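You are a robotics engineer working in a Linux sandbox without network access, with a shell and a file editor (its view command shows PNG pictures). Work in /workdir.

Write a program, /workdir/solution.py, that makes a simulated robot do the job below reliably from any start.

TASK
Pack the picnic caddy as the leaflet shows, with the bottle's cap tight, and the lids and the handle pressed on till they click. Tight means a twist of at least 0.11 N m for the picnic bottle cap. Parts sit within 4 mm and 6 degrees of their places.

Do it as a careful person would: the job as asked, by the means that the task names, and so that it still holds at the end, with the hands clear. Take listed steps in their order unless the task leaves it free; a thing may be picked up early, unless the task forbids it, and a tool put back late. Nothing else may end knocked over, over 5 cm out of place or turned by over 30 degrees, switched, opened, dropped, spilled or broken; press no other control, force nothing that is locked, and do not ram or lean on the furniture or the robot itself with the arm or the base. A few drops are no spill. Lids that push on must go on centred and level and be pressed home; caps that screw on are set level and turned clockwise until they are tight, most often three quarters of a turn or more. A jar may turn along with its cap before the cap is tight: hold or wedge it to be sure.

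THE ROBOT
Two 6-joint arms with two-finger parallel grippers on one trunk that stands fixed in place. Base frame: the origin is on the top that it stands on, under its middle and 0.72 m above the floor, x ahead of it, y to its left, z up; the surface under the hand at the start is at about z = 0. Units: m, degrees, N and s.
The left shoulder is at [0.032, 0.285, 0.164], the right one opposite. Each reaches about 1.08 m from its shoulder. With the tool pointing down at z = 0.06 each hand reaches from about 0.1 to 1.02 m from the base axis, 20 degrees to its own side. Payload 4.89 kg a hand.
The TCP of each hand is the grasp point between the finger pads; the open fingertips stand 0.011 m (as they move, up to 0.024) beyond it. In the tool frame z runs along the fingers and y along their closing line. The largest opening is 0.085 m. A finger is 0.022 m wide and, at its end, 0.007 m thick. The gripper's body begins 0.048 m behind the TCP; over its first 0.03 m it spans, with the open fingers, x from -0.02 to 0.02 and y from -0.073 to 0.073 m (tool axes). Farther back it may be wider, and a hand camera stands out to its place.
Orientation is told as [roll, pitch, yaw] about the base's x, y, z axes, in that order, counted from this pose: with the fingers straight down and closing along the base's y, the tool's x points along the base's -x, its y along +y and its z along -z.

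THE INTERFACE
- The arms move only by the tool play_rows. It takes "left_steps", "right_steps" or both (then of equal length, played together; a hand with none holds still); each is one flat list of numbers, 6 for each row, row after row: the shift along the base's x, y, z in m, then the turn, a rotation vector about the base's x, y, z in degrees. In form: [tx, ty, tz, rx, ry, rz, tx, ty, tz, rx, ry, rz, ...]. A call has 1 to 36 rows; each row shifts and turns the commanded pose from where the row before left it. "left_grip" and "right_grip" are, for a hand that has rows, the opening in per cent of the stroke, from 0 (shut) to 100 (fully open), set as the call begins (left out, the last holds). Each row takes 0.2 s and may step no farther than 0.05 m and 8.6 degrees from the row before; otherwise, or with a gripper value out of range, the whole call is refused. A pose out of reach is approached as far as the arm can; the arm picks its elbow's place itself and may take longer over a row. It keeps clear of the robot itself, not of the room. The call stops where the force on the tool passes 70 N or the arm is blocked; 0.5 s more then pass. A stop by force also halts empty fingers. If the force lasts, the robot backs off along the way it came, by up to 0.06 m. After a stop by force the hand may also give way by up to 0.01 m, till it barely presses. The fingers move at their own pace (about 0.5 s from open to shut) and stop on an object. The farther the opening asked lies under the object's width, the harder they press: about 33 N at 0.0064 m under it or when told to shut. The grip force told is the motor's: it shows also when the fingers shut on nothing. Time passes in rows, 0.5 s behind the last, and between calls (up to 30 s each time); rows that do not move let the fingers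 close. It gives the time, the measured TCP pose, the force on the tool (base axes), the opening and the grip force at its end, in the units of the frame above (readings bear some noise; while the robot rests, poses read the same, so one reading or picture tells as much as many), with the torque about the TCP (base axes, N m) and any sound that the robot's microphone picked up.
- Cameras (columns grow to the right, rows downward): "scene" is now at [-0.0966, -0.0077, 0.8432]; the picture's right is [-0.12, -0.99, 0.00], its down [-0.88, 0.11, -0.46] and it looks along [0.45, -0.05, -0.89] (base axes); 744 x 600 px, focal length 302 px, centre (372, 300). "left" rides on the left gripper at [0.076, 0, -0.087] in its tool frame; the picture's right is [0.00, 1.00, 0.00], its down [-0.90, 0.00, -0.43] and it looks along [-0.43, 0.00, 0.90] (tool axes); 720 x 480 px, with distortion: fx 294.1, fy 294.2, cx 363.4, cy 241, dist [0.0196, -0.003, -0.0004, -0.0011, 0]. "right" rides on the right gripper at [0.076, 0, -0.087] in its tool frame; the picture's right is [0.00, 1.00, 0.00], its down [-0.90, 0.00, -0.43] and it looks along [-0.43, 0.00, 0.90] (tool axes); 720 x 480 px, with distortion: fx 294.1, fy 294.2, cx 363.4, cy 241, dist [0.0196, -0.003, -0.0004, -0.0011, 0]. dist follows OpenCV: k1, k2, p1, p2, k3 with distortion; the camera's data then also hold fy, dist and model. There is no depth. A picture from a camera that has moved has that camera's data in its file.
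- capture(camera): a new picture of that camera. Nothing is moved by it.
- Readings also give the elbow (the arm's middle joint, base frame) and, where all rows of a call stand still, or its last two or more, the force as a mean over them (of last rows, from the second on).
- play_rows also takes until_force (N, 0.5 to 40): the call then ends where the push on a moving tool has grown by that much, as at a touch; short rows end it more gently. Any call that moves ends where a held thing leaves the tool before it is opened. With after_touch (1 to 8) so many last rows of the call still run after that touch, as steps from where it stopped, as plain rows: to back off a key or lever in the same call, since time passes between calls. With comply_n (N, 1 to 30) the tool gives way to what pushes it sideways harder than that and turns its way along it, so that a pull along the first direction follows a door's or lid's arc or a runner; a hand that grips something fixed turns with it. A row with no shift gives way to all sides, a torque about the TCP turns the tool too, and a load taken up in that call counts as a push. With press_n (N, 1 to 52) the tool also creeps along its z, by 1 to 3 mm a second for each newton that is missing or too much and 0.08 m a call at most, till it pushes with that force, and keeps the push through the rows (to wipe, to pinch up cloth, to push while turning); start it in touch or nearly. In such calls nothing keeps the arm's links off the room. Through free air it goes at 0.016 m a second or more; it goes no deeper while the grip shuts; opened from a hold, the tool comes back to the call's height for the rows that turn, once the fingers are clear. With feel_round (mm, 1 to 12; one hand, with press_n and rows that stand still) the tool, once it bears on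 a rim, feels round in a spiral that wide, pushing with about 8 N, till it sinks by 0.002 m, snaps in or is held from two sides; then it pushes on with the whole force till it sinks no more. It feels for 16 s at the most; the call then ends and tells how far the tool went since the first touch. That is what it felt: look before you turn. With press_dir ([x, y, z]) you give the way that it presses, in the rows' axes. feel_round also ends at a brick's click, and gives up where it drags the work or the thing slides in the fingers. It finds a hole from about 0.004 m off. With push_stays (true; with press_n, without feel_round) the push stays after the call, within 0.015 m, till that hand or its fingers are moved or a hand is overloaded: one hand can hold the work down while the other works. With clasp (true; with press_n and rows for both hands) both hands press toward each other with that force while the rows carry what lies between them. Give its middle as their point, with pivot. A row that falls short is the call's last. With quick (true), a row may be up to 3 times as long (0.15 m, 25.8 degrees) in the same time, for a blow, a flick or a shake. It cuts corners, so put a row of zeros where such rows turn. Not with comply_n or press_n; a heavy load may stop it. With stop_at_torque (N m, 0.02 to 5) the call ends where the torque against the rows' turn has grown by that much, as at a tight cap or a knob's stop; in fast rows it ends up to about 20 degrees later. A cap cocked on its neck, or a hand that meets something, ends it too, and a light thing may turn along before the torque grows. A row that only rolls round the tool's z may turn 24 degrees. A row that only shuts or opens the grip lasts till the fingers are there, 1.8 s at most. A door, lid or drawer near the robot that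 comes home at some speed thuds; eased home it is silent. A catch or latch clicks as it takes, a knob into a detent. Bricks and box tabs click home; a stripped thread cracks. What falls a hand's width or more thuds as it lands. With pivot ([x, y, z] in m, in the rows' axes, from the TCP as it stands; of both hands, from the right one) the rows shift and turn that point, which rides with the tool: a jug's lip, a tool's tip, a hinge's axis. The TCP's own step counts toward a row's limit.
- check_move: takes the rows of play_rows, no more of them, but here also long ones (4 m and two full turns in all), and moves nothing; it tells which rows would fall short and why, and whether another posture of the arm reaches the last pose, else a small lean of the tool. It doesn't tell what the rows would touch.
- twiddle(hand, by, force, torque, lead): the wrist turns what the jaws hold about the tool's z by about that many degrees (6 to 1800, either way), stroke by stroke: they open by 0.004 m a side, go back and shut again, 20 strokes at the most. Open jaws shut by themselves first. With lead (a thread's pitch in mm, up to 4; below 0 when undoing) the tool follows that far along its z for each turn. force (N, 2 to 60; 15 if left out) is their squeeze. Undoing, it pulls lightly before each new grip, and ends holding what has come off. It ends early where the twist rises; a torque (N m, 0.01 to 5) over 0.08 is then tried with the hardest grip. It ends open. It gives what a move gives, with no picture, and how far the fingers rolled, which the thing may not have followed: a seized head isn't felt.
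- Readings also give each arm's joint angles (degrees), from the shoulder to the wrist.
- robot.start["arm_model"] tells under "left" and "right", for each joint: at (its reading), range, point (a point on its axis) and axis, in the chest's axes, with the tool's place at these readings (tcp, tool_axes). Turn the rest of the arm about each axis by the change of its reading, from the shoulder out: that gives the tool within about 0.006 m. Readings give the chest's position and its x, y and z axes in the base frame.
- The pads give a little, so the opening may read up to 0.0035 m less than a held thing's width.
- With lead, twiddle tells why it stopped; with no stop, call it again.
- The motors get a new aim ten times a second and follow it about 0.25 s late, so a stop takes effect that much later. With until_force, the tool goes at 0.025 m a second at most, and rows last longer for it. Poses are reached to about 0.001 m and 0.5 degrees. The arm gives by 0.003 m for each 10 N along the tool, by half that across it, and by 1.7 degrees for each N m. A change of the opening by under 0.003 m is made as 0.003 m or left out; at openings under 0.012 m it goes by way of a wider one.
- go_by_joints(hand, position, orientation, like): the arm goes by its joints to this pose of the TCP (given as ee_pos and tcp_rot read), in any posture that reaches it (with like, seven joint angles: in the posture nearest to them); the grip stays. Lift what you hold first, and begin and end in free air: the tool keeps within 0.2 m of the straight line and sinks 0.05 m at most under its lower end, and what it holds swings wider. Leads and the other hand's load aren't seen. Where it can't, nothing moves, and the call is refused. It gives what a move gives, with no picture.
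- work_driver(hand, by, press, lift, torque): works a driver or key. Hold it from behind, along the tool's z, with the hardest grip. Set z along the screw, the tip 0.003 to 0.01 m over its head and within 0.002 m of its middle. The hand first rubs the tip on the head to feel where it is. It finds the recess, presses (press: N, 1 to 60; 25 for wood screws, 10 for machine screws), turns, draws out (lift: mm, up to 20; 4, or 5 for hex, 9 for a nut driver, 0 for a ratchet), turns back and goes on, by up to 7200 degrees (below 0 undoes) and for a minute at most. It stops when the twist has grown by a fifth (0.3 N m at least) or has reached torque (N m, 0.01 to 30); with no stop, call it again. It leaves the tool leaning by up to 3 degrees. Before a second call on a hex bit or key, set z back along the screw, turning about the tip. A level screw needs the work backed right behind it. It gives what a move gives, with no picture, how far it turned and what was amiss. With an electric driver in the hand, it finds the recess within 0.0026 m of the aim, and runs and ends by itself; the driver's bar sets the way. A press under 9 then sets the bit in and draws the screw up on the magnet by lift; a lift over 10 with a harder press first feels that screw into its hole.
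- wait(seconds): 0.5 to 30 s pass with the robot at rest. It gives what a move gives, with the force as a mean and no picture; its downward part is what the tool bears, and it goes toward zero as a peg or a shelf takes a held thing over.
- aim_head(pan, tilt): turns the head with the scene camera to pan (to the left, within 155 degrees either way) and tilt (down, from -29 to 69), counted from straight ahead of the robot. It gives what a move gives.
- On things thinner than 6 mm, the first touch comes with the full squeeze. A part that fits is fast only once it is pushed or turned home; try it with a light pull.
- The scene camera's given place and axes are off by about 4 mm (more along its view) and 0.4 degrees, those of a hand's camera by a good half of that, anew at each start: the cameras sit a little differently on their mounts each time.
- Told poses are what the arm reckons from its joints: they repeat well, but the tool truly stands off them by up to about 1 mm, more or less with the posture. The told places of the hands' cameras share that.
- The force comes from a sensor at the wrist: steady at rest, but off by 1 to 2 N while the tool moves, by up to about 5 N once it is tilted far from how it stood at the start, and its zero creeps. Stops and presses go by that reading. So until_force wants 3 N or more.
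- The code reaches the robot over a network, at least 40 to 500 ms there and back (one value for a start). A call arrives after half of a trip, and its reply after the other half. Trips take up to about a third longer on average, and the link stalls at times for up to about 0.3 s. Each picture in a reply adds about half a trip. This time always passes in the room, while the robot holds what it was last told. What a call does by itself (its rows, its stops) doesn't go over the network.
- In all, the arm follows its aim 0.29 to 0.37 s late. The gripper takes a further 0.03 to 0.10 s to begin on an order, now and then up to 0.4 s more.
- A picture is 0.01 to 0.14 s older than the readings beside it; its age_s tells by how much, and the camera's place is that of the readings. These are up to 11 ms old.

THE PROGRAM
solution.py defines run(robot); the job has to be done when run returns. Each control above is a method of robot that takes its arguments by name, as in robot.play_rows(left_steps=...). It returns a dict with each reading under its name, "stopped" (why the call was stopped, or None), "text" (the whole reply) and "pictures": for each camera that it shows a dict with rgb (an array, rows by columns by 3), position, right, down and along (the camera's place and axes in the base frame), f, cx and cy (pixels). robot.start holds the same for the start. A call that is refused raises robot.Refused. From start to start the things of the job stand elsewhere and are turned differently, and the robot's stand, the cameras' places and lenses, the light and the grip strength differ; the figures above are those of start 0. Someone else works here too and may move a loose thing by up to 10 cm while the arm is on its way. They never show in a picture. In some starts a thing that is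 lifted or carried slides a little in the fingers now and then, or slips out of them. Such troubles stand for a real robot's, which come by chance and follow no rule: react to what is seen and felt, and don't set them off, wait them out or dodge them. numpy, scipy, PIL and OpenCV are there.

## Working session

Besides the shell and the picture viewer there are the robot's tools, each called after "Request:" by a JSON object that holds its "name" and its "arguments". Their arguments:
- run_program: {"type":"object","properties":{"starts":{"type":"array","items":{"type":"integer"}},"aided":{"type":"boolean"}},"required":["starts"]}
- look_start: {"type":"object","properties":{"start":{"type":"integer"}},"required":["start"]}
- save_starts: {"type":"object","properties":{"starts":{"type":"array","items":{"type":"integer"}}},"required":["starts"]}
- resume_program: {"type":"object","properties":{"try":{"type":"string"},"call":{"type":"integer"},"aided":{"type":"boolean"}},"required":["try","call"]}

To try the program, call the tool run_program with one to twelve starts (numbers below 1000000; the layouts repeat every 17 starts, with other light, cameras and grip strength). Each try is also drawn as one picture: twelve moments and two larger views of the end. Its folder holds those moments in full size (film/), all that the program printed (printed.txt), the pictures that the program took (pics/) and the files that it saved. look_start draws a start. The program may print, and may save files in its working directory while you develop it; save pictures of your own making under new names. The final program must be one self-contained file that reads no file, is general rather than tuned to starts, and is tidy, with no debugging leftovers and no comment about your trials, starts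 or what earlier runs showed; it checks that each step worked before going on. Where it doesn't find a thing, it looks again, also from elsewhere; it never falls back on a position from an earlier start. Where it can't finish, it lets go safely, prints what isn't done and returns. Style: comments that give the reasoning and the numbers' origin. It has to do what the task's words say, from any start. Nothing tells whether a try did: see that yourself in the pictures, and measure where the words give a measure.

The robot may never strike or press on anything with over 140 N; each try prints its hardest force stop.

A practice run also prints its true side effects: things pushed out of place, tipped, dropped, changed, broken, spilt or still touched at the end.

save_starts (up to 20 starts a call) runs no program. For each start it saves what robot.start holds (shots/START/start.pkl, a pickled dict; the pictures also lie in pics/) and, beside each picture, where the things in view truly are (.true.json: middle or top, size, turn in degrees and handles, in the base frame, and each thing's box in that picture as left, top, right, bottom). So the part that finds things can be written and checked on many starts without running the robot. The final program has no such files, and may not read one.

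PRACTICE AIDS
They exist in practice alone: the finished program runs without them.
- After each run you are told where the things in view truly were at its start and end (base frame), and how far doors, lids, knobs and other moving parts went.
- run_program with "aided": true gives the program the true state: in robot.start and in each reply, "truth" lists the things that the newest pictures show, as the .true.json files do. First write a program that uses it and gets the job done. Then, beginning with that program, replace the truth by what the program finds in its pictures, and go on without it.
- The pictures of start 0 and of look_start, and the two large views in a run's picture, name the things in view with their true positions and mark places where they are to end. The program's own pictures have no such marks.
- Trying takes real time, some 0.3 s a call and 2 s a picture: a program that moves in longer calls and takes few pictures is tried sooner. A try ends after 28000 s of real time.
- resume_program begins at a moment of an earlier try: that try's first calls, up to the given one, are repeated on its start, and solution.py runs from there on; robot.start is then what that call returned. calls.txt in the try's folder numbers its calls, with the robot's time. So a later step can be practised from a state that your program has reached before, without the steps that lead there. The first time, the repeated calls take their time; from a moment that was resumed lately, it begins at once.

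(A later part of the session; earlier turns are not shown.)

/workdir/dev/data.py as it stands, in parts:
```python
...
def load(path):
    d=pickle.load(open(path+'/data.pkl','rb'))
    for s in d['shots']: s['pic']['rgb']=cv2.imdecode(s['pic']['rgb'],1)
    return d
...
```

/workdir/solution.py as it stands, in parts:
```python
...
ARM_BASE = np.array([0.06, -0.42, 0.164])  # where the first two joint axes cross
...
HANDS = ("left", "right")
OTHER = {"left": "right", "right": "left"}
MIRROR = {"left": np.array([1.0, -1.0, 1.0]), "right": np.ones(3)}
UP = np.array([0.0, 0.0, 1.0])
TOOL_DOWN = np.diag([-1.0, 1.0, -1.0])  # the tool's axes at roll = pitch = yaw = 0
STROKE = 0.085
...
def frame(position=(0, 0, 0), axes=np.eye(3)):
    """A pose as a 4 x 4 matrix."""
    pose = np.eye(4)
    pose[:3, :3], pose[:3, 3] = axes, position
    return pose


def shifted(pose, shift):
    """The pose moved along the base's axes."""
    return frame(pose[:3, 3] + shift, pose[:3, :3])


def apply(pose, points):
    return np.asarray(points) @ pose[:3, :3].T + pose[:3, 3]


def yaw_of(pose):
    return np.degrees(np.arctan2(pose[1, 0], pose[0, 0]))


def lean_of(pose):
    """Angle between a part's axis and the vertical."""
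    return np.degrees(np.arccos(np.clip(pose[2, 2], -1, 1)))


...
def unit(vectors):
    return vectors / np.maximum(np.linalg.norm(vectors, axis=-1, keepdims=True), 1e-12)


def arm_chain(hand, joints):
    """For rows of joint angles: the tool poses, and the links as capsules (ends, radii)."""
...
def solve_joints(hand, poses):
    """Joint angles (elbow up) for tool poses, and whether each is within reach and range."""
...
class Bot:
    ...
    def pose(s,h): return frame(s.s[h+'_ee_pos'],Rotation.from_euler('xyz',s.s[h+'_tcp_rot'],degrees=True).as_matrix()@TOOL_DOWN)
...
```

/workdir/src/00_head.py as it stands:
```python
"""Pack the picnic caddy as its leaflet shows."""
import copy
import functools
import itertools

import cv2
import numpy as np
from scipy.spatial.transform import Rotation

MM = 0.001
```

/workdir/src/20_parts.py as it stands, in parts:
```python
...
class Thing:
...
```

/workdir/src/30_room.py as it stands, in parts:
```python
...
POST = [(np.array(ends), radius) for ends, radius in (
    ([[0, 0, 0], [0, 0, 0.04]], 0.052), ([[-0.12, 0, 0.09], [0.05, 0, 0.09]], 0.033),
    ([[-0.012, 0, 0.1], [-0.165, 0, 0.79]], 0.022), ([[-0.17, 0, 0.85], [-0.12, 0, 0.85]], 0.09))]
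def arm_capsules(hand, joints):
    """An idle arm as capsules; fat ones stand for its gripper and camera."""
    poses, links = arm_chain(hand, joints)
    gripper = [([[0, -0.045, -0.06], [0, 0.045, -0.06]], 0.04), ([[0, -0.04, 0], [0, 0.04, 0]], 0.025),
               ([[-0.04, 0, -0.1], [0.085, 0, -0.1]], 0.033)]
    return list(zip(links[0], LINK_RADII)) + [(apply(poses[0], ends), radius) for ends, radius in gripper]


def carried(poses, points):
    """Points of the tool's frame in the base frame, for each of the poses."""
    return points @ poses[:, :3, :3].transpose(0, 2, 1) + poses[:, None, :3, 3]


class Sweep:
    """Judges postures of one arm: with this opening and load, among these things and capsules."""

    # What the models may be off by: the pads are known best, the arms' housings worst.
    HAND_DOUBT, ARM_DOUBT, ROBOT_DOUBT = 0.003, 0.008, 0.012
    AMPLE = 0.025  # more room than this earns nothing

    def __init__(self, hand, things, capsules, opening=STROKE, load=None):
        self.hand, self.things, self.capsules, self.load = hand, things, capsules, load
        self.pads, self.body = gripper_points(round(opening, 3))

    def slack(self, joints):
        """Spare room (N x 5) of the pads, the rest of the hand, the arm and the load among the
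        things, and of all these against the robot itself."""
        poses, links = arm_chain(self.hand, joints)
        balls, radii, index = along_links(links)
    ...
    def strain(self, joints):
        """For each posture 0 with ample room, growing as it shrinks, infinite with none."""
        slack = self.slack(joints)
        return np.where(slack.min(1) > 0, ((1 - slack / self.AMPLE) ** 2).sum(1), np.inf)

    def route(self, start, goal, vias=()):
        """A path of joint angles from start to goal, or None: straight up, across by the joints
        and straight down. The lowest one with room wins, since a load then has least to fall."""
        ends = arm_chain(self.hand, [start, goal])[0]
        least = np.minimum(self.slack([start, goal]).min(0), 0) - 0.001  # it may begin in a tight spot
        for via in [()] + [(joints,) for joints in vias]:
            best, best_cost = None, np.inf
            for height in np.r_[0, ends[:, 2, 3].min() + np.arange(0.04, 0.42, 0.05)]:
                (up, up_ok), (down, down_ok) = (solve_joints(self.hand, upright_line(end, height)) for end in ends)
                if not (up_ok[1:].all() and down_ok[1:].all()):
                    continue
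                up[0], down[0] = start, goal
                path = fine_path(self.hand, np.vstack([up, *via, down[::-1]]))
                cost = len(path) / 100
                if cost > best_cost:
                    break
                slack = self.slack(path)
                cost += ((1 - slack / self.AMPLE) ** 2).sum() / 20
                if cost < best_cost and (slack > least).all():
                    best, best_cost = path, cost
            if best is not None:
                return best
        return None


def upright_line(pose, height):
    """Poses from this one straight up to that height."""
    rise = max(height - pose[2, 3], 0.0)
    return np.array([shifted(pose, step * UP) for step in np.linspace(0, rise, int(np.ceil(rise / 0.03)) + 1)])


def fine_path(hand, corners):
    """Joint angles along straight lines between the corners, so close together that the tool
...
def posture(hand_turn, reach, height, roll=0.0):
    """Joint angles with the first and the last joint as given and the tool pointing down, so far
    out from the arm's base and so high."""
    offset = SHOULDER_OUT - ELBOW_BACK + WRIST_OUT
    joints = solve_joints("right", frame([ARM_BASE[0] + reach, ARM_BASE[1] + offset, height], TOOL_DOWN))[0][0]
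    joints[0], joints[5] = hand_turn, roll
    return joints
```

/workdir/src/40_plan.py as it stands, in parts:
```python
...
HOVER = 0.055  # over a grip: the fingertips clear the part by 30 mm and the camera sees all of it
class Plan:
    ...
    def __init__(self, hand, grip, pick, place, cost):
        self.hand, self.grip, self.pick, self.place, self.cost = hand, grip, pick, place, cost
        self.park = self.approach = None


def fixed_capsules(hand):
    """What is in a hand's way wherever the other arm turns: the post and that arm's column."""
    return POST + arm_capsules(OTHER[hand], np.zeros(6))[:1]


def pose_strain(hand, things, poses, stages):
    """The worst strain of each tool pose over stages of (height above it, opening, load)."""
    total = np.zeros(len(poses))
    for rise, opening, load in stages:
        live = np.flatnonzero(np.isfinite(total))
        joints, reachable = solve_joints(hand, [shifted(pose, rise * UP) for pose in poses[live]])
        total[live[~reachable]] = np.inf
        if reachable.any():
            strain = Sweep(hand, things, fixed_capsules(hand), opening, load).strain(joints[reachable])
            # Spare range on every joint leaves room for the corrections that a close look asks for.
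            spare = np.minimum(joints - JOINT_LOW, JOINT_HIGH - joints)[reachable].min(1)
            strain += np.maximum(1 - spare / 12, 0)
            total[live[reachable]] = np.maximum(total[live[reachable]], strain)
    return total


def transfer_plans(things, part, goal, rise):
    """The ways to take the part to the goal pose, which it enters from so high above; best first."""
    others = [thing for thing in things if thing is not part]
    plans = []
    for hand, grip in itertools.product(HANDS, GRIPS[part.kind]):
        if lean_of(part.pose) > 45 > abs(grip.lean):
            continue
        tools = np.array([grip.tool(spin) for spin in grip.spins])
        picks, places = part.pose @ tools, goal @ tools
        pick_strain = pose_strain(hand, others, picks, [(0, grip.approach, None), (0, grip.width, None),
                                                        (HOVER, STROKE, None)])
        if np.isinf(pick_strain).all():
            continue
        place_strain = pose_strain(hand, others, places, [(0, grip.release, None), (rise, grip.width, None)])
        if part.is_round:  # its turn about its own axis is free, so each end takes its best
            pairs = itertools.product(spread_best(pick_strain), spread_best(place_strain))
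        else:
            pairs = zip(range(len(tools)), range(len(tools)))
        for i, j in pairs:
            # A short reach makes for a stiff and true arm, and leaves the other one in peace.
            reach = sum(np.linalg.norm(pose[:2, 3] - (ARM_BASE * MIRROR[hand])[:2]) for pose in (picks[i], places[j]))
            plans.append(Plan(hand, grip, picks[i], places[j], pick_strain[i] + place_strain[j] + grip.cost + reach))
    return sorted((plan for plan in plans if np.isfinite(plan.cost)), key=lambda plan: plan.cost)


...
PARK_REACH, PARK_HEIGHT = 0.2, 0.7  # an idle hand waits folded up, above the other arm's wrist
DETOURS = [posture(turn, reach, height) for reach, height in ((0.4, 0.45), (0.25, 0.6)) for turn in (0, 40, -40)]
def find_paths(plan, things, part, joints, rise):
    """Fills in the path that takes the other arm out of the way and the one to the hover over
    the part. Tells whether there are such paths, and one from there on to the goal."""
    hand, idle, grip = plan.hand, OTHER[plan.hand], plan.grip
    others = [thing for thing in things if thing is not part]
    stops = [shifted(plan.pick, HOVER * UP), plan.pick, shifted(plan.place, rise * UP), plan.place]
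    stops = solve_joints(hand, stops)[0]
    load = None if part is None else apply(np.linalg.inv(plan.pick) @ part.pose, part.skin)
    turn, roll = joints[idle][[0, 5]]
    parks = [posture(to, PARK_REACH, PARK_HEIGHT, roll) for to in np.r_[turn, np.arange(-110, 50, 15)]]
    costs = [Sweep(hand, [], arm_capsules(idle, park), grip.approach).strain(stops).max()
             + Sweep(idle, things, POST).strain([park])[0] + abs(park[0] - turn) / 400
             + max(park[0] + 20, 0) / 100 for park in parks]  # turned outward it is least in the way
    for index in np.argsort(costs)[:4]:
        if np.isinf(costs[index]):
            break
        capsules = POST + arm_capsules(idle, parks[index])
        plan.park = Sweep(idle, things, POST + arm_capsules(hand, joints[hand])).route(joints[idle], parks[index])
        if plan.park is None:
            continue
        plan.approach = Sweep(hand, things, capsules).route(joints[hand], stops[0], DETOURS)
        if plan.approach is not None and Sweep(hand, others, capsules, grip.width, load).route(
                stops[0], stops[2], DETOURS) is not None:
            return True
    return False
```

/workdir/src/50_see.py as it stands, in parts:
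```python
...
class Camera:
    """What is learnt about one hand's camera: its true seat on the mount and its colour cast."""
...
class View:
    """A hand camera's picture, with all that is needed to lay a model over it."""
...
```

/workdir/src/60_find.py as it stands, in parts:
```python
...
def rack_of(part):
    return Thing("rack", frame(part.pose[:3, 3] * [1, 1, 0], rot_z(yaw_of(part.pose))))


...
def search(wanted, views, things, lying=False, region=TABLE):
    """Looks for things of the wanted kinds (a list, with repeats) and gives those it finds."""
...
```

```bash
cd /workdir && python - <<'E'
p='src/30_room.py'; s=open(p).read()
a=s.index("    def route("); b=s.index("def upright_line")
s=s[:a]+'''    def route(self, start, goal, vias=()):
        """A path of joint angles from start to goal, or None: straight up, across by the joints
        and straight down. Low ones are preferred, since a load then has least to fall."""
        ends = arm_chain(self.hand, [start, goal])[0]
        hanging = np.vstack([self.pads, self.body] + ([] if self.load is None else [self.load]))
        lowest = self.CRUISE + (ends[:, 2, 3] - carried(ends, hanging)[..., 2].min(1)).max()
        least = np.minimum(self.slack([start, goal]).min(0), 0) - 0.001  # it may begin in a tight spot
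        for via in [()] + [(joints,) for joints in vias]:
            best, best_cost = None, np.inf
            for height in max(lowest, ends[:, 2, 3].min()) + np.arange(0, 0.42, 0.05):
                (up, up_ok), (down, down_ok) = (solve_joints(self.hand, upright_line(end, height)) for end in ends)
                if not (up_ok[1:].all() and down_ok[1:].all()):
                    break
                up[0], down[0] = start, goal
                path = fine_path(self.hand, np.vstack([up, *via, down[::-1]]))
                cost = len(path) / 100
                if cost > best_cost:
                    break
                slack = self.slack(path)
                cost += ((1 - slack / self.AMPLE) ** 2).sum() / 20
                if cost < best_cost and (slack > least).all():
                    best, best_cost = path, cost
            if best is not None:
                return best
        return None


'''+s[b:]
s=s.replace('''    AMPLE = 0.025  # more room than this earns nothing
''','''    AMPLE = 0.025  # more room than this earns nothing
    CRUISE = 0.09  # hands and loads cross over the tallest tub, in case someone has moved it
''')
open(p,'w').write(s)
p='src/40_plan.py'; s=open(p).read()
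s=s.replace('''        self.park = self.approach = None
''','''        self.park = self.approach = None  # filled in by find_paths
''')
s=s.replace("def pose_strain(hand, things, poses, stages):","def pose_strain(hand, things, capsules, poses, stages):").replace("Sweep(hand, things, fixed_capsules(hand), opening, load)","Sweep(hand, things, capsules, opening, load)")
s=s.replace('''        pick_strain = pose_strain(hand, others, picks, [(0, grip.approach, None), (0, grip.width, None),
                                                        (HOVER, STROKE, None)])''','''        fixed = POST + arm_capsules(OTHER[hand], np.zeros(6))[:1]  # of the other arm, just its column
        pick_strain = pose_strain(hand, others, fixed, picks, [(0, grip.approach), (0, grip.width), (HOVER, STROKE)])''')
s=s.replace("place_strain = pose_strain(hand, others, places, [(0, grip.release, None), (rise, grip.width, None)])","place_strain = pose_strain(hand, others, fixed, places, [(0, grip.release), (rise, grip.width)])")
s=s.replace("(height above it, opening, load)","(height above it, opening)").replace("for rise, opening, load in stages","for rise, opening in stages").replace("Sweep(hand, things, capsules, opening, load).strain(joints[reachable])","Sweep(hand, things, capsules, opening).strain(joints[reachable])")
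a=s.index("def fixed_capsules"); b=s.index("def pose_strain"); s=s[:a]+s[b:]
s=s.replace("load = None if part is None else apply(","load = apply(")
open(p,'w').write(s)
E
cat > src/70_arms.py <<'E'


# ======================================================================================
# Driving the robot
# ======================================================================================
class Setback(Exception):
    """Something went otherwise than planned; the step is begun afresh from what is then seen."""


class Arms:
    """The robot's controls in terms of poses and paths, with its latest readings."""

    def __init__(self, robot):
        self.robot, self.readings = robot, robot.start
        self.cameras = {hand: Camera() for hand in HANDS}

    def call(self, control, **arguments):
        self.readings = getattr(self.robot, control)(**arguments)
        return self.readings

    def joints(self, hand):
        return np.delete(self.readings[hand + "_joint angles"], 2)  # the third reading is a dummy

    def tool(self, hand):
        turn = Rotation.from_euler("xyz", self.readings[hand + "_tcp_rot"], degrees=True)
        return frame(self.readings[hand + "_ee_pos"], turn.as_matrix() @ TOOL_DOWN)

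    def opening(self, hand):
        return self.readings[hand + "_grip_width"]

    def capsules(self, hand):
        """The rest of the robot, as it now stands in this hand's way."""
        return POST + arm_capsules(OTHER[hand], self.joints(OTHER[hand]))

    def rows(self, hand, rows, opening=None, **options):
        """Plays rows of steps and tells why they were stopped, if they were."""
        if opening is not None:
            options[hand + "_grip"] = float(np.clip(100 * opening / STROKE, 0, 100))
        reply = self.call("play_rows", **{hand + "_steps": np.ravel(rows).tolist()}, **options)
        return reply["stopped"] or ("out of reach" if "out of reach" in reply["text"] else None)

    def through(self, hand, poses, opening=None, **options):
        """Takes the tool through the poses, one a row, and lets it come to rest."""
        for batch in np.array_split(poses, np.arange(35, len(poses), 35)):
            stops = np.array([self.tool(hand), *batch, batch[-1]])
            turns = Rotation.from_matrix(stops[1:, :3, :3] @ stops[:-1, :3, :3].transpose(0, 2, 1))
            stopped = self.rows(hand, np.c_[np.diff(stops[:, :3, 3], axis=0), turns.as_rotvec(degrees=True)],
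                                opening, **options)
            if stopped:
                return stopped
        return None

    def straight(self, hand, goal, step=0.012, opening=None, **options):
        """Takes the tool to the goal in a straight line, in steps of at most that length."""
        start = self.tool(hand)
        shift, turn = goal[:3, 3] - start[:3, 3], Rotation.from_matrix(goal[:3, :3] @ start[:3, :3].T)
        count = int(max(np.linalg.norm(shift) / step, np.degrees(turn.magnitude()) / 3)) + 1
        poses = [frame(start[:3, 3] + share * shift, (turn ** share).as_matrix() @ start[:3, :3])
                 for share in np.arange(1, count + 1) / count]
        return self.through(hand, poses, opening, **options)

    def follow(self, sweep, path):
        """Plays a path of joint angles: at 0.2 m/s in the open, and down to a third of that where
        room is tight, because the arm lags behind its rows and so cuts corners."""
        if abs(path[-1] - path[0]).max() < 0.5:
            return
        poses = arm_chain(sweep.hand, path)[0]
        turns = Rotation.from_matrix(poses[1:, :3, :3] @ poses[:-1, :3, :3].transpose(0, 2, 1)).magnitude()
        rows = np.max([np.linalg.norm(np.diff(poses[:, :3, 3], axis=0), axis=1) / 0.04, np.degrees(turns) / 7,
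                       abs(np.diff(path, axis=0)).max(1) / 9], axis=0)
        tight = 1 - sweep.slack(path).min(1).clip(0) / sweep.AMPLE
        clock = np.r_[0, np.cumsum(rows * (1 + tight[1:] + tight[:-1]))]
        middles = np.arange(np.ceil(clock[-1]) + 2) + 0.5
        ticks = np.cumsum(np.minimum(np.minimum(middles, middles[::-1]) / 2, 1))  # eased over two rows at each end
        ticks *= clock[-1] / ticks[-1]
        joints = np.stack([np.interp(ticks, clock, angles) for angles in path.T], 1)
        stopped = self.through(sweep.hand, arm_chain(sweep.hand, joints)[0])
        if stopped:
            raise Setback(f"the {sweep.hand} arm was stopped on its way: {stopped}")

    def set_opening(self, hand, opening):
        self.rows(hand, np.zeros((2, 6)), opening)

    def look(self, hand):
        picture = self.robot.capture(camera=hand)["pictures"][hand]
        own = arm_capsules(hand, self.joints(hand))[:4]
        return View(self.cameras[hand], picture, self.tool(hand), self.opening(hand), self.capsules(hand) + own)
E
cat > src/80_table.py <<'E'


# ======================================================================================
# Keeping track of what is on the table
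# ======================================================================================
PARTS = ["bottle", "cap", "beaker", "beaker", "spoon", "fork", *TUBS, *LIDS, "handle"]  # in the leaflet's order
TALL = ["caddy", "gift box", "leaflet", "bottle", "handle", "spoon", "fork"]
LOOKOUT = 0.37  # a hand so high clears the leaflet, the tallest thing, by 0.09 m


class Table:
    """Where the things are, as far as the cameras have shown, and how to get about among them."""

    def __init__(self, arms):
        self.arms = arms
        self.loose = []  # whatever stands by itself
        self.packed = {}  # part: its pose in the caddy's frame
        self.fixtures = []  # racks and the wall

    @property
    def things(self):
        return self.loose + list(self.packed) + self.fixtures

    @property
    def caddy(self):
        return next((thing for thing in self.loose if thing.kind == "caddy"), None)

    def move_caddy(self, pose):
        self.caddy.pose = pose
        for part, seat in self.packed.items():
            part.pose = pose @ seat

    def missing(self, kinds):
        """Those of the kinds, with their repeats, that are not accounted for."""
        known = collections.Counter(thing.kind for thing in self.things)
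        return list((collections.Counter(kinds) - known).elements())

    def sweep(self, hand, load=None):
        """The judge of this hand's postures; the load is a part that it holds."""
        skin = None if load is None else apply(np.linalg.inv(self.arms.tool(hand)) @ load.pose, load.skin)
        things = [thing for thing in self.things if thing is not load]
        return Sweep(hand, things, self.arms.capsules(hand), self.arms.opening(hand), skin)

    def go(self, hand, joints, load=None):
        """Moves the arm to these joint angles if there is a free way, and tells whether it did."""
        sweep = self.sweep(hand, load)
        if not np.isfinite(sweep.strain([joints])[0]):
            return False
        path = sweep.route(self.arms.joints(hand), joints, DETOURS)
        if path is None:
            return False
        held = None if load is None else np.linalg.inv(self.arms.tool(hand)) @ load.pose
        try:
            self.arms.follow(sweep, path)
        finally:
            if load is not None:
                load.pose = self.arms.tool(hand) @ held
        return True

    def park(self, hand):
        """Folds the arm up out of the way, turned outward if there is room for its shoulder."""
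        turn, roll = self.arms.joints(hand)[[0, 5]]
        return any(self.go(hand, posture(to, PARK_REACH, PARK_HEIGHT, roll))
                   for to in (min(turn, -20), min(turn, 0), turn))

    def look_round(self, hand, turn, reach, rolls):
        """Views from the lookout height, with the wrist rolled to each of these angles."""
        if abs(self.arms.joints(hand)[5] - rolls[-1]) < abs(self.arms.joints(hand)[5] - rolls[0]):
            rolls = rolls[::-1]
        return [self.arms.look(hand) for roll in rolls if self.go(hand, posture(turn, reach, LOOKOUT, roll))]

    def look_over(self, hand, spot, heights):
        """Views of a spot from above, from as many sides as there are heights."""
        base = (ARM_BASE * MIRROR[hand])[:2]
        away = spot[:2] - base
        spot = base + unit(away) * np.clip(np.linalg.norm(away), 0.3, 0.72)
        rolls = np.linspace(-120, 120, len(heights)) * (1 if self.arms.joints(hand)[5] < 0 else -1)
        views = []
        for height, roll in zip(heights, rolls):
            for z in (height, max(height + 0.1, LOOKOUT)):
                joints, reachable = solve_joints(hand, frame([*spot, z], TOOL_DOWN))
                if reachable[0] and self.go(hand, np.r_[joints[0, :5], roll]):
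                    views.append(self.arms.look(hand))
                    break
        return views

    def take_in(self, kinds, views, region=TABLE):
        """Adds what the views show of the missing things of these kinds."""
        for lying in (False, True):
            wanted = [kind for kind in self.missing(kinds) if not lying or kind in PARTS]
            for thing in search(wanted, views, self.things, lying, region):
                self.loose.append(thing)
                if thing.kind in FLAT and not lying:
                    self.fixtures.append(rack_of(thing))

    def first_survey(self):
        """Finds the tall things, learns how each camera sits, then finds all the rest."""
        for hand in HANDS:
            tool = self.arms.tool(hand)
            self.arms.straight(hand, shifted(tool, max(LOOKOUT - tool[2, 3], 0) * UP), 0.03, STROKE)
        # A swinging shoulder would knock the bottle or the cutlery over, so the arms keep their
        # first joint still until it is known where those stand.
        views = [view for hand in HANDS
                 for view in self.look_round(hand, self.arms.joints(hand)[0], 0.36, (-150, -50, 50, 150))]
        self.take_in(TALL, views)
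        views += self.look_further(["caddy", "leaflet", "bottle", "spoon", "fork"], views)
        if self.caddy is None:
            raise Setback("the caddy is nowhere to be seen")
        for hand in sorted(HANDS, key=lambda hand: -self.arms.joints(hand)[0]):
            close = self.look_over(hand, self.caddy.middle, (0.14, 0.28, 0.2))
            own = [view for view in views if view.camera is self.arms.cameras[hand]] + close
            self.caddy.pose = fit(self.caddy, own, self.things, [3, 3, 0, 0, 0, 1], (8, 5, 3, 2, 1.5, 1.5),
                                  calibrate=True)[0]
            views += close + self.look_round(hand, 0, 0.36, (-130, 0, 130))
        self.loose, self.fixtures = [], []
        self.take_in(TALL + PARTS[1:4] + PARTS[6:12], views)
        self.look_further(["caddy", "leaflet"] + PARTS, views)
        back = max(apply(thing.pose, thing.skin)[:, 0].max() for thing in self.things)
        self.fixtures.append(Thing("wall", frame([back + 0.02, 0, 0])))  # it is no nearer than this

    def look_further(self, kinds, views=()):
        """Looks from one place after another, those first that swing a shoulder least, until
        nothing of these kinds is missing. Gives the new views."""
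        stations = [(hand, turn, reach) for hand in HANDS
                    for turn, reach in ((0, 0.36), (35, 0.4), (-35, 0.4), (10, 0.62), (-75, 0.36))]
        new = []
        while stations and self.missing(kinds):
            hand, turn, reach = min(stations, key=lambda at: abs(at[1] - self.arms.joints(at[0])[0]) + abs(at[1]) / 2)
            stations.remove((hand, turn, reach))
            more = self.look_round(hand, turn, reach, (-150, -50, 50, 150))
            if more:
                new += more
                self.take_in(kinds, [*views, *new])
        return new
E
sed -i 's/^import copy/import collections\nimport copy/' src/00_head.py
cat > build.py <<'E'
import glob,sys
s=''.join(open(f).read() for f in sorted(glob.glob('/workdir/src/*.py')))
for f in sys.argv[1:]: s+='\n\n'+open('/workdir/dev/'+f).read()
open('/workdir/solution.py','w').write(s); compile(s,'solution.py','exec'); print(len(s.split('\n')),'lines')
E
cat > dev/hook.py <<'E'
import pickle,time,re
KIND={'picnic caddy':'caddy','small picnic tub':'small tub','medium picnic tub':'medium tub','large picnic tub':'large tub','picnic bottle':'bottle','picnic beaker':'beaker','picnic fork':'fork','picnic spoon':'spoon','small tub lid':'small lid','medium tub lid':'medium lid','large tub lid':'large lid','picnic bottle cap':'cap','caddy handle':'handle','leaflet':'leaflet','picnic gift box':'gift box'}
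np.set_printoptions(precision=2,suppress=True,linewidth=200)
LOG=open('log.txt','w'); SHOTS=[]; T0=time.time()
def log(*a): print(*a,file=LOG,flush=True)
class Spy:
    def __init__(s,r): s.r=r; s.start=r.start; s.Refused=r.Refused; s.n=0; s.last=r.start; s.truth=[]; s.tag=''
    def __getattr__(s,name):
        def f(**a):
            s.n+=1; r=getattr(s.r,name)(**a)
            if name=='capture':
                c=a['camera']; p=dict(r['pictures'][c]); p['rgb']=cv2.imencode('.png',p['rgb'])[1]
                s.truth=[dict(t,kind=KIND.get(t['name'])) for t in r.get('truth') or []]
                SHOTS.append(dict(cam=c,tag=s.tag,pic=p,state={k:v for k,v in s.last.items() if k not in('pictures','text','truth','arm_model')},truth=s.truth,n=s.n))
                log(f'#{s.n} capture {c} shot{len(SHOTS)-1}')
            elif name!='check_move':
                s.last=r; h=a.get('hand') or ('left' if 'left_steps' in a else 'right')
                o={k:(round(v,3) if isinstance(v,float) else v) for k,v in a.items() if 'steps' not in k and k!='hand'}
                extra={k:v for k,v in r.items() if k not in s.start and k not in('truth','taken') and 'mean' not in k}
                log(f"#{s.n} t={r['time_s']:.0f} {name[:5]} {h[0]} n={len(a.get(h+'_steps',[]))//6} {o or ''} p={np.array(r[h+'_ee_pos'])*1000} F={np.array(r[h+'_force'])} T={np.array(r[h+'_ft_torque'])} w={r[h+'_grip_width']*1000:.1f}/{r[h+'_finger_force']:.0f}",r['stopped'] or '',extra or '')
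                for l in r['text'].split('\n'):
                    if not re.match(r'(time_s|left_|right_|chest|head pan|truth)',l) and l.strip() and len(l)<400 and (not r['stopped'] or r['stopped'] not in l): log('     |',l)
            return r
        return f
_fit=fit
def fit(thing,views,things,doubt,*a,**k):
    r=_fit(thing,views,things,doubt,*a,**k)
    if len(views)==1 or k.get('calibrate'):
        B=k.get('basis') if k.get('basis') is not None else (a[1] if len(a)>1 else thing.pose)
        m=apply(r[0],thing.height/2*UP); d=(m-thing.middle)@B[:3,:3]*1000
        rv=Rotation.from_matrix(r[0][:3,:3]@thing.pose[:3,:3].T).as_rotvec(degrees=True)@B[:3,:3]
        tr=[(m-np.array(t['centre']))*1000 for t in SPY.truth if t['kind']==thing.kind]
        if r[2]: log(f'     fit {thing.kind} d={d} r={rv} share={r[1]:.2f} n={r[2]}',f'err={min(tr,key=np.linalg.norm).round(1)}' if tr else '')
        if len(views)==1: SHOTS[-1].setdefault('fits',[]).append(dict(kind=thing.kind,before=thing.pose,after=r[0],doubt=doubt,basis=B,share=r[1],n=r[2])); SHOTS[-1]['seat']=views[0].camera.seat; SHOTS[-1]['things']=[(t.kind,t.pose) for t in things]
    return r
_run=run
def run(robot):
    global SPY
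    SPY=Spy(robot)
    try: _run(SPY)
    finally:
        pickle.dump(dict(shots=SHOTS,truth=[]),open('data.pkl','wb')); print(f'calls {SPY.n} shots {len(SHOTS)} sim {SPY.last["time_s"]:.0f}s real {time.time()-T0:.0f}s')
E
cat > dev/exp1.py <<'E'
def run(robot):
    arms=Arms(robot); table=Table(arms); table.first_survey()
    print('missing',table.missing(['caddy','leaflet','gift box']+PARTS))
    for t in table.loose: log(t.kind,t.middle*1000,round(yaw_of(t.pose),1),round(lean_of(t.pose),1))
    pickle.dump(dict(things=[(t.kind,t.pose) for t in table.things],seats={h:c.seat for h,c in arms.cameras.items()},greys={h:c.greys for h,c in arms.cameras.items()},n=robot.n),open('state.pkl','wb'))
E
python build.py exp1.py hook.py
```

```text
1237 lines
```

Request:
{"name": "run_program", "arguments": {"starts": [15,12], "aided": true}}

```text
start 15: the program ran to its end; ended at 110 s after 42 calls; force stops 0; side effects: none; picture: runs/009_start15/film.png
truly, at the start (base frame, m): picnic caddy middle [0.289, -0.136, 0.018], turned 130.0 degrees; small picnic tub middle [0.539, 0.343, 0.025], turned -175.0 degrees; medium picnic tub middle [0.401, 0.171, 0.03], turned 78.0 degrees; large picnic tub middle [0.328, 0.285, 0.035], turned 73.0 degrees; picnic bottle middle [0.506, -0.055, 0.083], turned 129.0 degrees; picnic beaker middle [0.509, -0.165, 0.034], turned -69.0 degrees; picnic beaker middle [0.42, 0.071, 0.034], turned -176.0 degrees; picnic fork middle [0.282, -0.406, 0.074], turned -90.0 degrees; picnic spoon middle [0.278, -0.354, 0.073], turned -90.0 degrees; small tub lid middle [0.243, 0.208, 0.007], turned 174.0 degrees; medium tub lid middle [0.177, 0.095, 0.007], turned -136.0 degrees; large tub lid middle [0.234, 0.442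, 0.007], turned 142.0 degrees; picnic bottle cap middle [0.35, -0.497, 0.011], turned -112.0 degrees; caddy handle middle [0.42, -0.4, 0.108], turned -90.0 degrees; leaflet middle [0.685, 0.234, 0.133], turned -89.0 degrees; picnic gift box middle [0.71, -0.55, 0.105], turned -86.0 degrees
truly, at the end (base frame, m): picnic caddy middle [0.289, -0.136, 0.018], turned 130.0 degrees; small picnic tub middle [0.539, 0.343, 0.025], turned -175.0 degrees; medium picnic tub middle [0.401, 0.171, 0.03], turned 78.0 degrees; large picnic tub middle [0.328, 0.285, 0.035], turned 73.0 degrees; picnic bottle middle [0.506, -0.055, 0.083], turned 129.0 degrees; picnic beaker middle [0.509, -0.165, 0.034], turned -69.0 degrees; picnic beaker middle [0.42, 0.071, 0.034], turned -176.0 degrees; picnic fork middle [0.282, -0.406, 0.074], turned -90.0 degrees; picnic spoon middle [0.278, -0.354, 0.073], turned -90.0 degrees; small tub lid middle [0.243, 0.208, 0.007], turned 174.0 degrees; medium tub lid middle [0.177, 0.095, 0.007], turned -136.0 degrees; large tub lid middle [0.234, 0.442, 0.007], turned 142.0 degrees; picnic bottle cap middle [0.35, -0.497, 0.011], turned -112.0 degrees; caddy handle middle [0.42, -0.4, 0.108], turned -90.0 degrees; leaflet middle [0.685, 0.234, 0.133], turned -89.0 degrees
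missing []
calls 42 shots 20 sim 110s real 108s

start 12: the program ran to its end; ended at 177 s after 66 calls; force stops 0; side effects: none; picture: runs/009_start12/film.png
truly, at the start (base frame, m): picnic caddy middle [0.437, -0.225, 0.018], turned 89.0 degrees; small picnic tub middle [0.213, -0.305, 0.025], turned -93.0 degrees; medium picnic tub middle [0.433, 0.135, 0.03], turned 124.0 degrees; large picnic tub middle [0.387, 0.039, 0.035], turned -140.0 degrees; picnic bottle middle [0.144, -0.516, 0.083], turned -141.0 degrees; picnic beaker middle [0.295, -0.424, 0.034], turned -48.0 degrees; picnic beaker middle [0.251, -0.15, 0.034], turned -32.0 degrees; picnic fork middle [0.282, -0.556, 0.074], turned -90.0 degrees; picnic spoon middle [0.278, -0.504, 0.073], turned -90.0 degrees; small tub lid middle [0.41, 0.256, 0.007], turned 59.0 degrees; medium tub lid middle [0.136, 0.06, 0.007], turned 31.0 degrees; large tub lid middle [0.219, 0.226, 0.007], turned 114.0 degrees; picnic bottle cap middle [0.603, -0.34, 0.011], turned 49.0 degrees; caddy handle middle [0.42, -0.55, 0.108], turned -90.0 degrees; leaflet middle [0.671, 0.072, 0.133], turned -81.0 degrees
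truly, at the end (base frame, m): picnic caddy middle [0.437, -0.225, 0.018], turned 89.0 degrees; small picnic tub middle [0.213, -0.305, 0.025], turned -93.0 degrees; medium picnic tub middle [0.433, 0.135, 0.03], turned 124.0 degrees; large picnic tub middle [0.387, 0.039, 0.035], turned -140.0 degrees; picnic bottle middle [0.144, -0.516, 0.083], turned -141.0 degrees; picnic beaker middle [0.295, -0.424, 0.034], turned -48.0 degrees; picnic beaker middle [0.251, -0.15, 0.034], turned -32.0 degrees; picnic fork middle [0.282, -0.556, 0.074], turned -90.0 degrees; picnic spoon middle [0.278, -0.504, 0.073], turned -90.0 degrees; small tub lid middle [0.41, 0.256, 0.007], turned 59.0 degrees; medium tub lid middle [0.136, 0.06, 0.007], turned 31.0 degrees; large tub lid middle [0.219, 0.226, 0.007], turned 114.0 degrees; picnic bottle cap middle [0.603, -0.34, 0.011], turned 49.0 degrees; caddy handle middle [0.42, -0.55, 0.108], turned -90.0 degrees; leaflet middle [0.671, 0.072, 0.133], turned -81.0 degrees
missing []
calls 66 shots 32 sim 177s real 178s
```

```bash
cd /workdir && grep -v '^#' runs/009_start15/log.txt | cut -c1-200; grep -c . runs/009_start12/log.txt; grep -v '^#' runs/009_start12/log.txt | cut -c1-200; sed -n 1,4p runs/009_start15/log.txt
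```

```text
     | left joints allow a turn about the tool's z of: [190.0, -160.0]
     | right joints allow a turn about the tool's z of: [170.0, -180.0]
     | left joints allow a turn about the tool's z of: [320.0, -20.0]
     | left joints allow a turn about the tool's z of: [220.0, -120.0]
     | left joints allow a turn about the tool's z of: [120.0, -220.0]
     | left joints allow a turn about the tool's z of: [20.0, -320.0]
     | right joints allow a turn about the tool's z of: [20.0, -320.0]
     | right joints allow a turn about the tool's z of: [120.0, -220.0]
     | right joints allow a turn about the tool's z of: [220.0, -120.0]
     | right joints allow a turn about the tool's z of: [320.0, -20.0]
     | left joints allow a turn about the tool's z of: [50.0, -290.0]
     | left joints allow a turn about the tool's z of: [170.0, -170.0]
     | left joints allow a turn about the tool's z of: [290.0, -50.0]
     fit caddy d=[-0.45 -0.37 -0.  ] r=[ 0.    0.   -0.34] share=0.93 n=1297 err=[-1.2 -0.6  0. ]
     | left joints allow a turn about the tool's z of: [300.0, -40.0]
     | left joints allow a turn about the tool's z of: [170.0, -170.0]
     | left joints allow a turn about the tool's z of: [40.0, -300.0]
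     | right joints allow a turn about the tool's z of: [290.0, -50.0]
     | right joints allow a turn about the tool's z of: [170.0, -170.0]
     | right joints allow a turn about the tool's z of: [50.0, -290.0]
     fit caddy d=[ 0.32 -0.6   0.  ] r=[ 0.    0.   -0.05] share=0.95 n=1662 err=[-0.9  0.1  0. ]
     | right joints allow a turn about the tool's z of: [40.0, -300.0]
     | right joints allow a turn about the tool's z of: [170.0, -170.0]
     | right joints allow a turn about the tool's z of: [300.0, -40.0]
caddy [ 287.94 -136.12   18.  ] 130.2 0.0
gift box [ 709.28 -550.68  105.  ] -86.0 0.0
leaflet [685.52 234.87 132.5 ] -88.4 0.0
bottle [505.3  -55.96  83.  ] -180.0 0.0
handle [ 418.99 -402.43  106.47] -91.7 1.4
spoon [ 276.79 -354.09   72.91] -91.8 3.0
fork [ 281.68 -406.02   73.48] -96.9 1.5
cap [ 348.41 -496.67   10.5 ] -180.0 0.0
beaker [ 507.54 -165.8    34.  ] -180.0 0.0
beaker [418.85  70.51  34.  ] -180.0 0.0
medium lid [175.62  94.49   6.5 ] -180.0 0.0
small lid [241.58 207.38   6.5 ] -180.0 0.0
large lid [232.3  440.68   6.5 ] -180.0 0.0
medium tub [400.4  171.38  30.  ] -180.0 0.0
large tub [328.01 283.85  35.  ] -180.0 0.0
small tub [537.98 342.51  25.  ] -180.0 0.0
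118
     | left joints allow a turn about the tool's z of: [200.0, -150.0]
     | right joints allow a turn about the tool's z of: [260.0, -90.0]
     | left joints allow a turn about the tool's z of: [320.0, -20.0]
     | left joints allow a turn about the tool's z of: [220.0, -120.0]
     | left joints allow a turn about the tool's z of: [120.0, -220.0]
     | left joints allow a turn about the tool's z of: [20.0, -320.0]
     | right joints allow a turn about the tool's z of: [320.0, -20.0]
     | right joints allow a turn about the tool's z of: [220.0, -120.0]
     | right joints allow a turn about the tool's z of: [120.0, -220.0]
     | right joints allow a turn about the tool's z of: [20.0, -320.0]
     | left joints allow a turn about the tool's z of: [20.0, -320.0]
     | left joints allow a turn about the tool's z of: [120.0, -220.0]
     | left joints allow a turn about the tool's z of: [220.0, -120.0]
     | left joints allow a turn about the tool's z of: [320.0, -20.0]
     | left joints allow a turn about the tool's z of: [320.0, -20.0]
     | left joints allow a turn about the tool's z of: [220.0, -120.0]
     | left joints allow a turn about the tool's z of: [120.0, -220.0]
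     | left joints allow a turn about the tool's z of: [20.0, -320.0]
     | right joints allow a turn about the tool's z of: [20.0, -320.0]
     | right joints allow a turn about the tool's z of: [120.0, -220.0]
     | right joints allow a turn about the tool's z of: [220.0, -120.0]
     | right joints allow a turn about the tool's z of: [320.0, -20.0]
     | left joints allow a turn about the tool's z of: [50.0, -290.0]
     | left joints allow a turn about the tool's z of: [170.0, -170.0]
     | left joints allow a turn about the tool's z of: [290.0, -50.0]
     fit caddy d=[1.59 1.58 0.  ] r=[0.   0.   0.05] share=0.90 n=2104 err=[1.  0.4 0. ]
     | left joints allow a turn about the tool's z of: [300.0, -40.0]
     | left joints allow a turn about the tool's z of: [170.0, -170.0]
     | left joints allow a turn about the tool's z of: [40.0, -300.0]
     | right joints allow a turn about the tool's z of: [290.0, -50.0]
     | right joints allow a turn about the tool's z of: [170.0, -170.0]
     | right joints allow a turn about the tool's z of: [50.0, -290.0]
     fit caddy d=[-0.46  0.4   0.  ] r=[0.   0.   0.06] share=0.91 n=1332 err=[ 0.6 -0.   0. ]
     | right joints allow a turn about the tool's z of: [40.0, -300.0]
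     | right joints allow a turn about the tool's z of: [170.0, -170.0]
     | right joints allow a turn about the tool's z of: [300.0, -40.0]
caddy [ 437.78 -224.85   18.  ] 89.3 0.0
gift box [ 711.07 -700.23  105.  ] -85.8 0.0
leaflet [674.64  72.54 132.5 ] -81.0 0.0
bottle [ 144.36 -516.39   83.  ] -180.0 0.0
handle [ 420.56 -548.39  106.47] -91.0 1.3
spoon [ 277.96 -504.24   72.93] -92.2 2.6
fork [ 283.02 -556.14   73.43] -94.6 2.5
cap [ 603.49 -339.87   10.5 ] -180.0 0.0
beaker [ 251.18 -149.98   34.  ] -180.0 0.0
beaker [ 295.68 -424.46   34.  ] -180.0 0.0
large lid [219.93 226.38   6.5 ] -180.0 0.0
medium lid [137.12  60.21   6.5 ] -180.0 0.0
small lid [410.57 255.8    6.5 ] -180.0 0.0
small tub [ 213.31 -305.49   25.  ] -180.0 0.0
medium tub [434.23 135.14  30.  ] -180.0 0.0
large tub [388.12  39.2   35.  ] -180.0 0.0
#1 t=2 play_ l n=5 {'left_grip': 100.0} p=[541.  148.  370.8] F=[-0.3  0.  -0.1] T=[-0.01 -0.07 -0.02] w=85.1/0  {"left joints allow a turn about the tool's z of": [190.0, -160.0]}
     | left joints allow a turn about the tool's z of: [190.0, -160.0]
#2 t=3 play_ r n=2 {'right_grip': 100.0} p=[ 504.2 -245.2  369.8] F=[-0.1  0.1 -0.6] T=[-0.02 -0.01 -0.02] w=85.1/0  {"right joints allow a turn about the tool's z of": [170.0, -180.0]}
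     | right joints allow a turn about the tool's z of: [170.0, -180.0]
```

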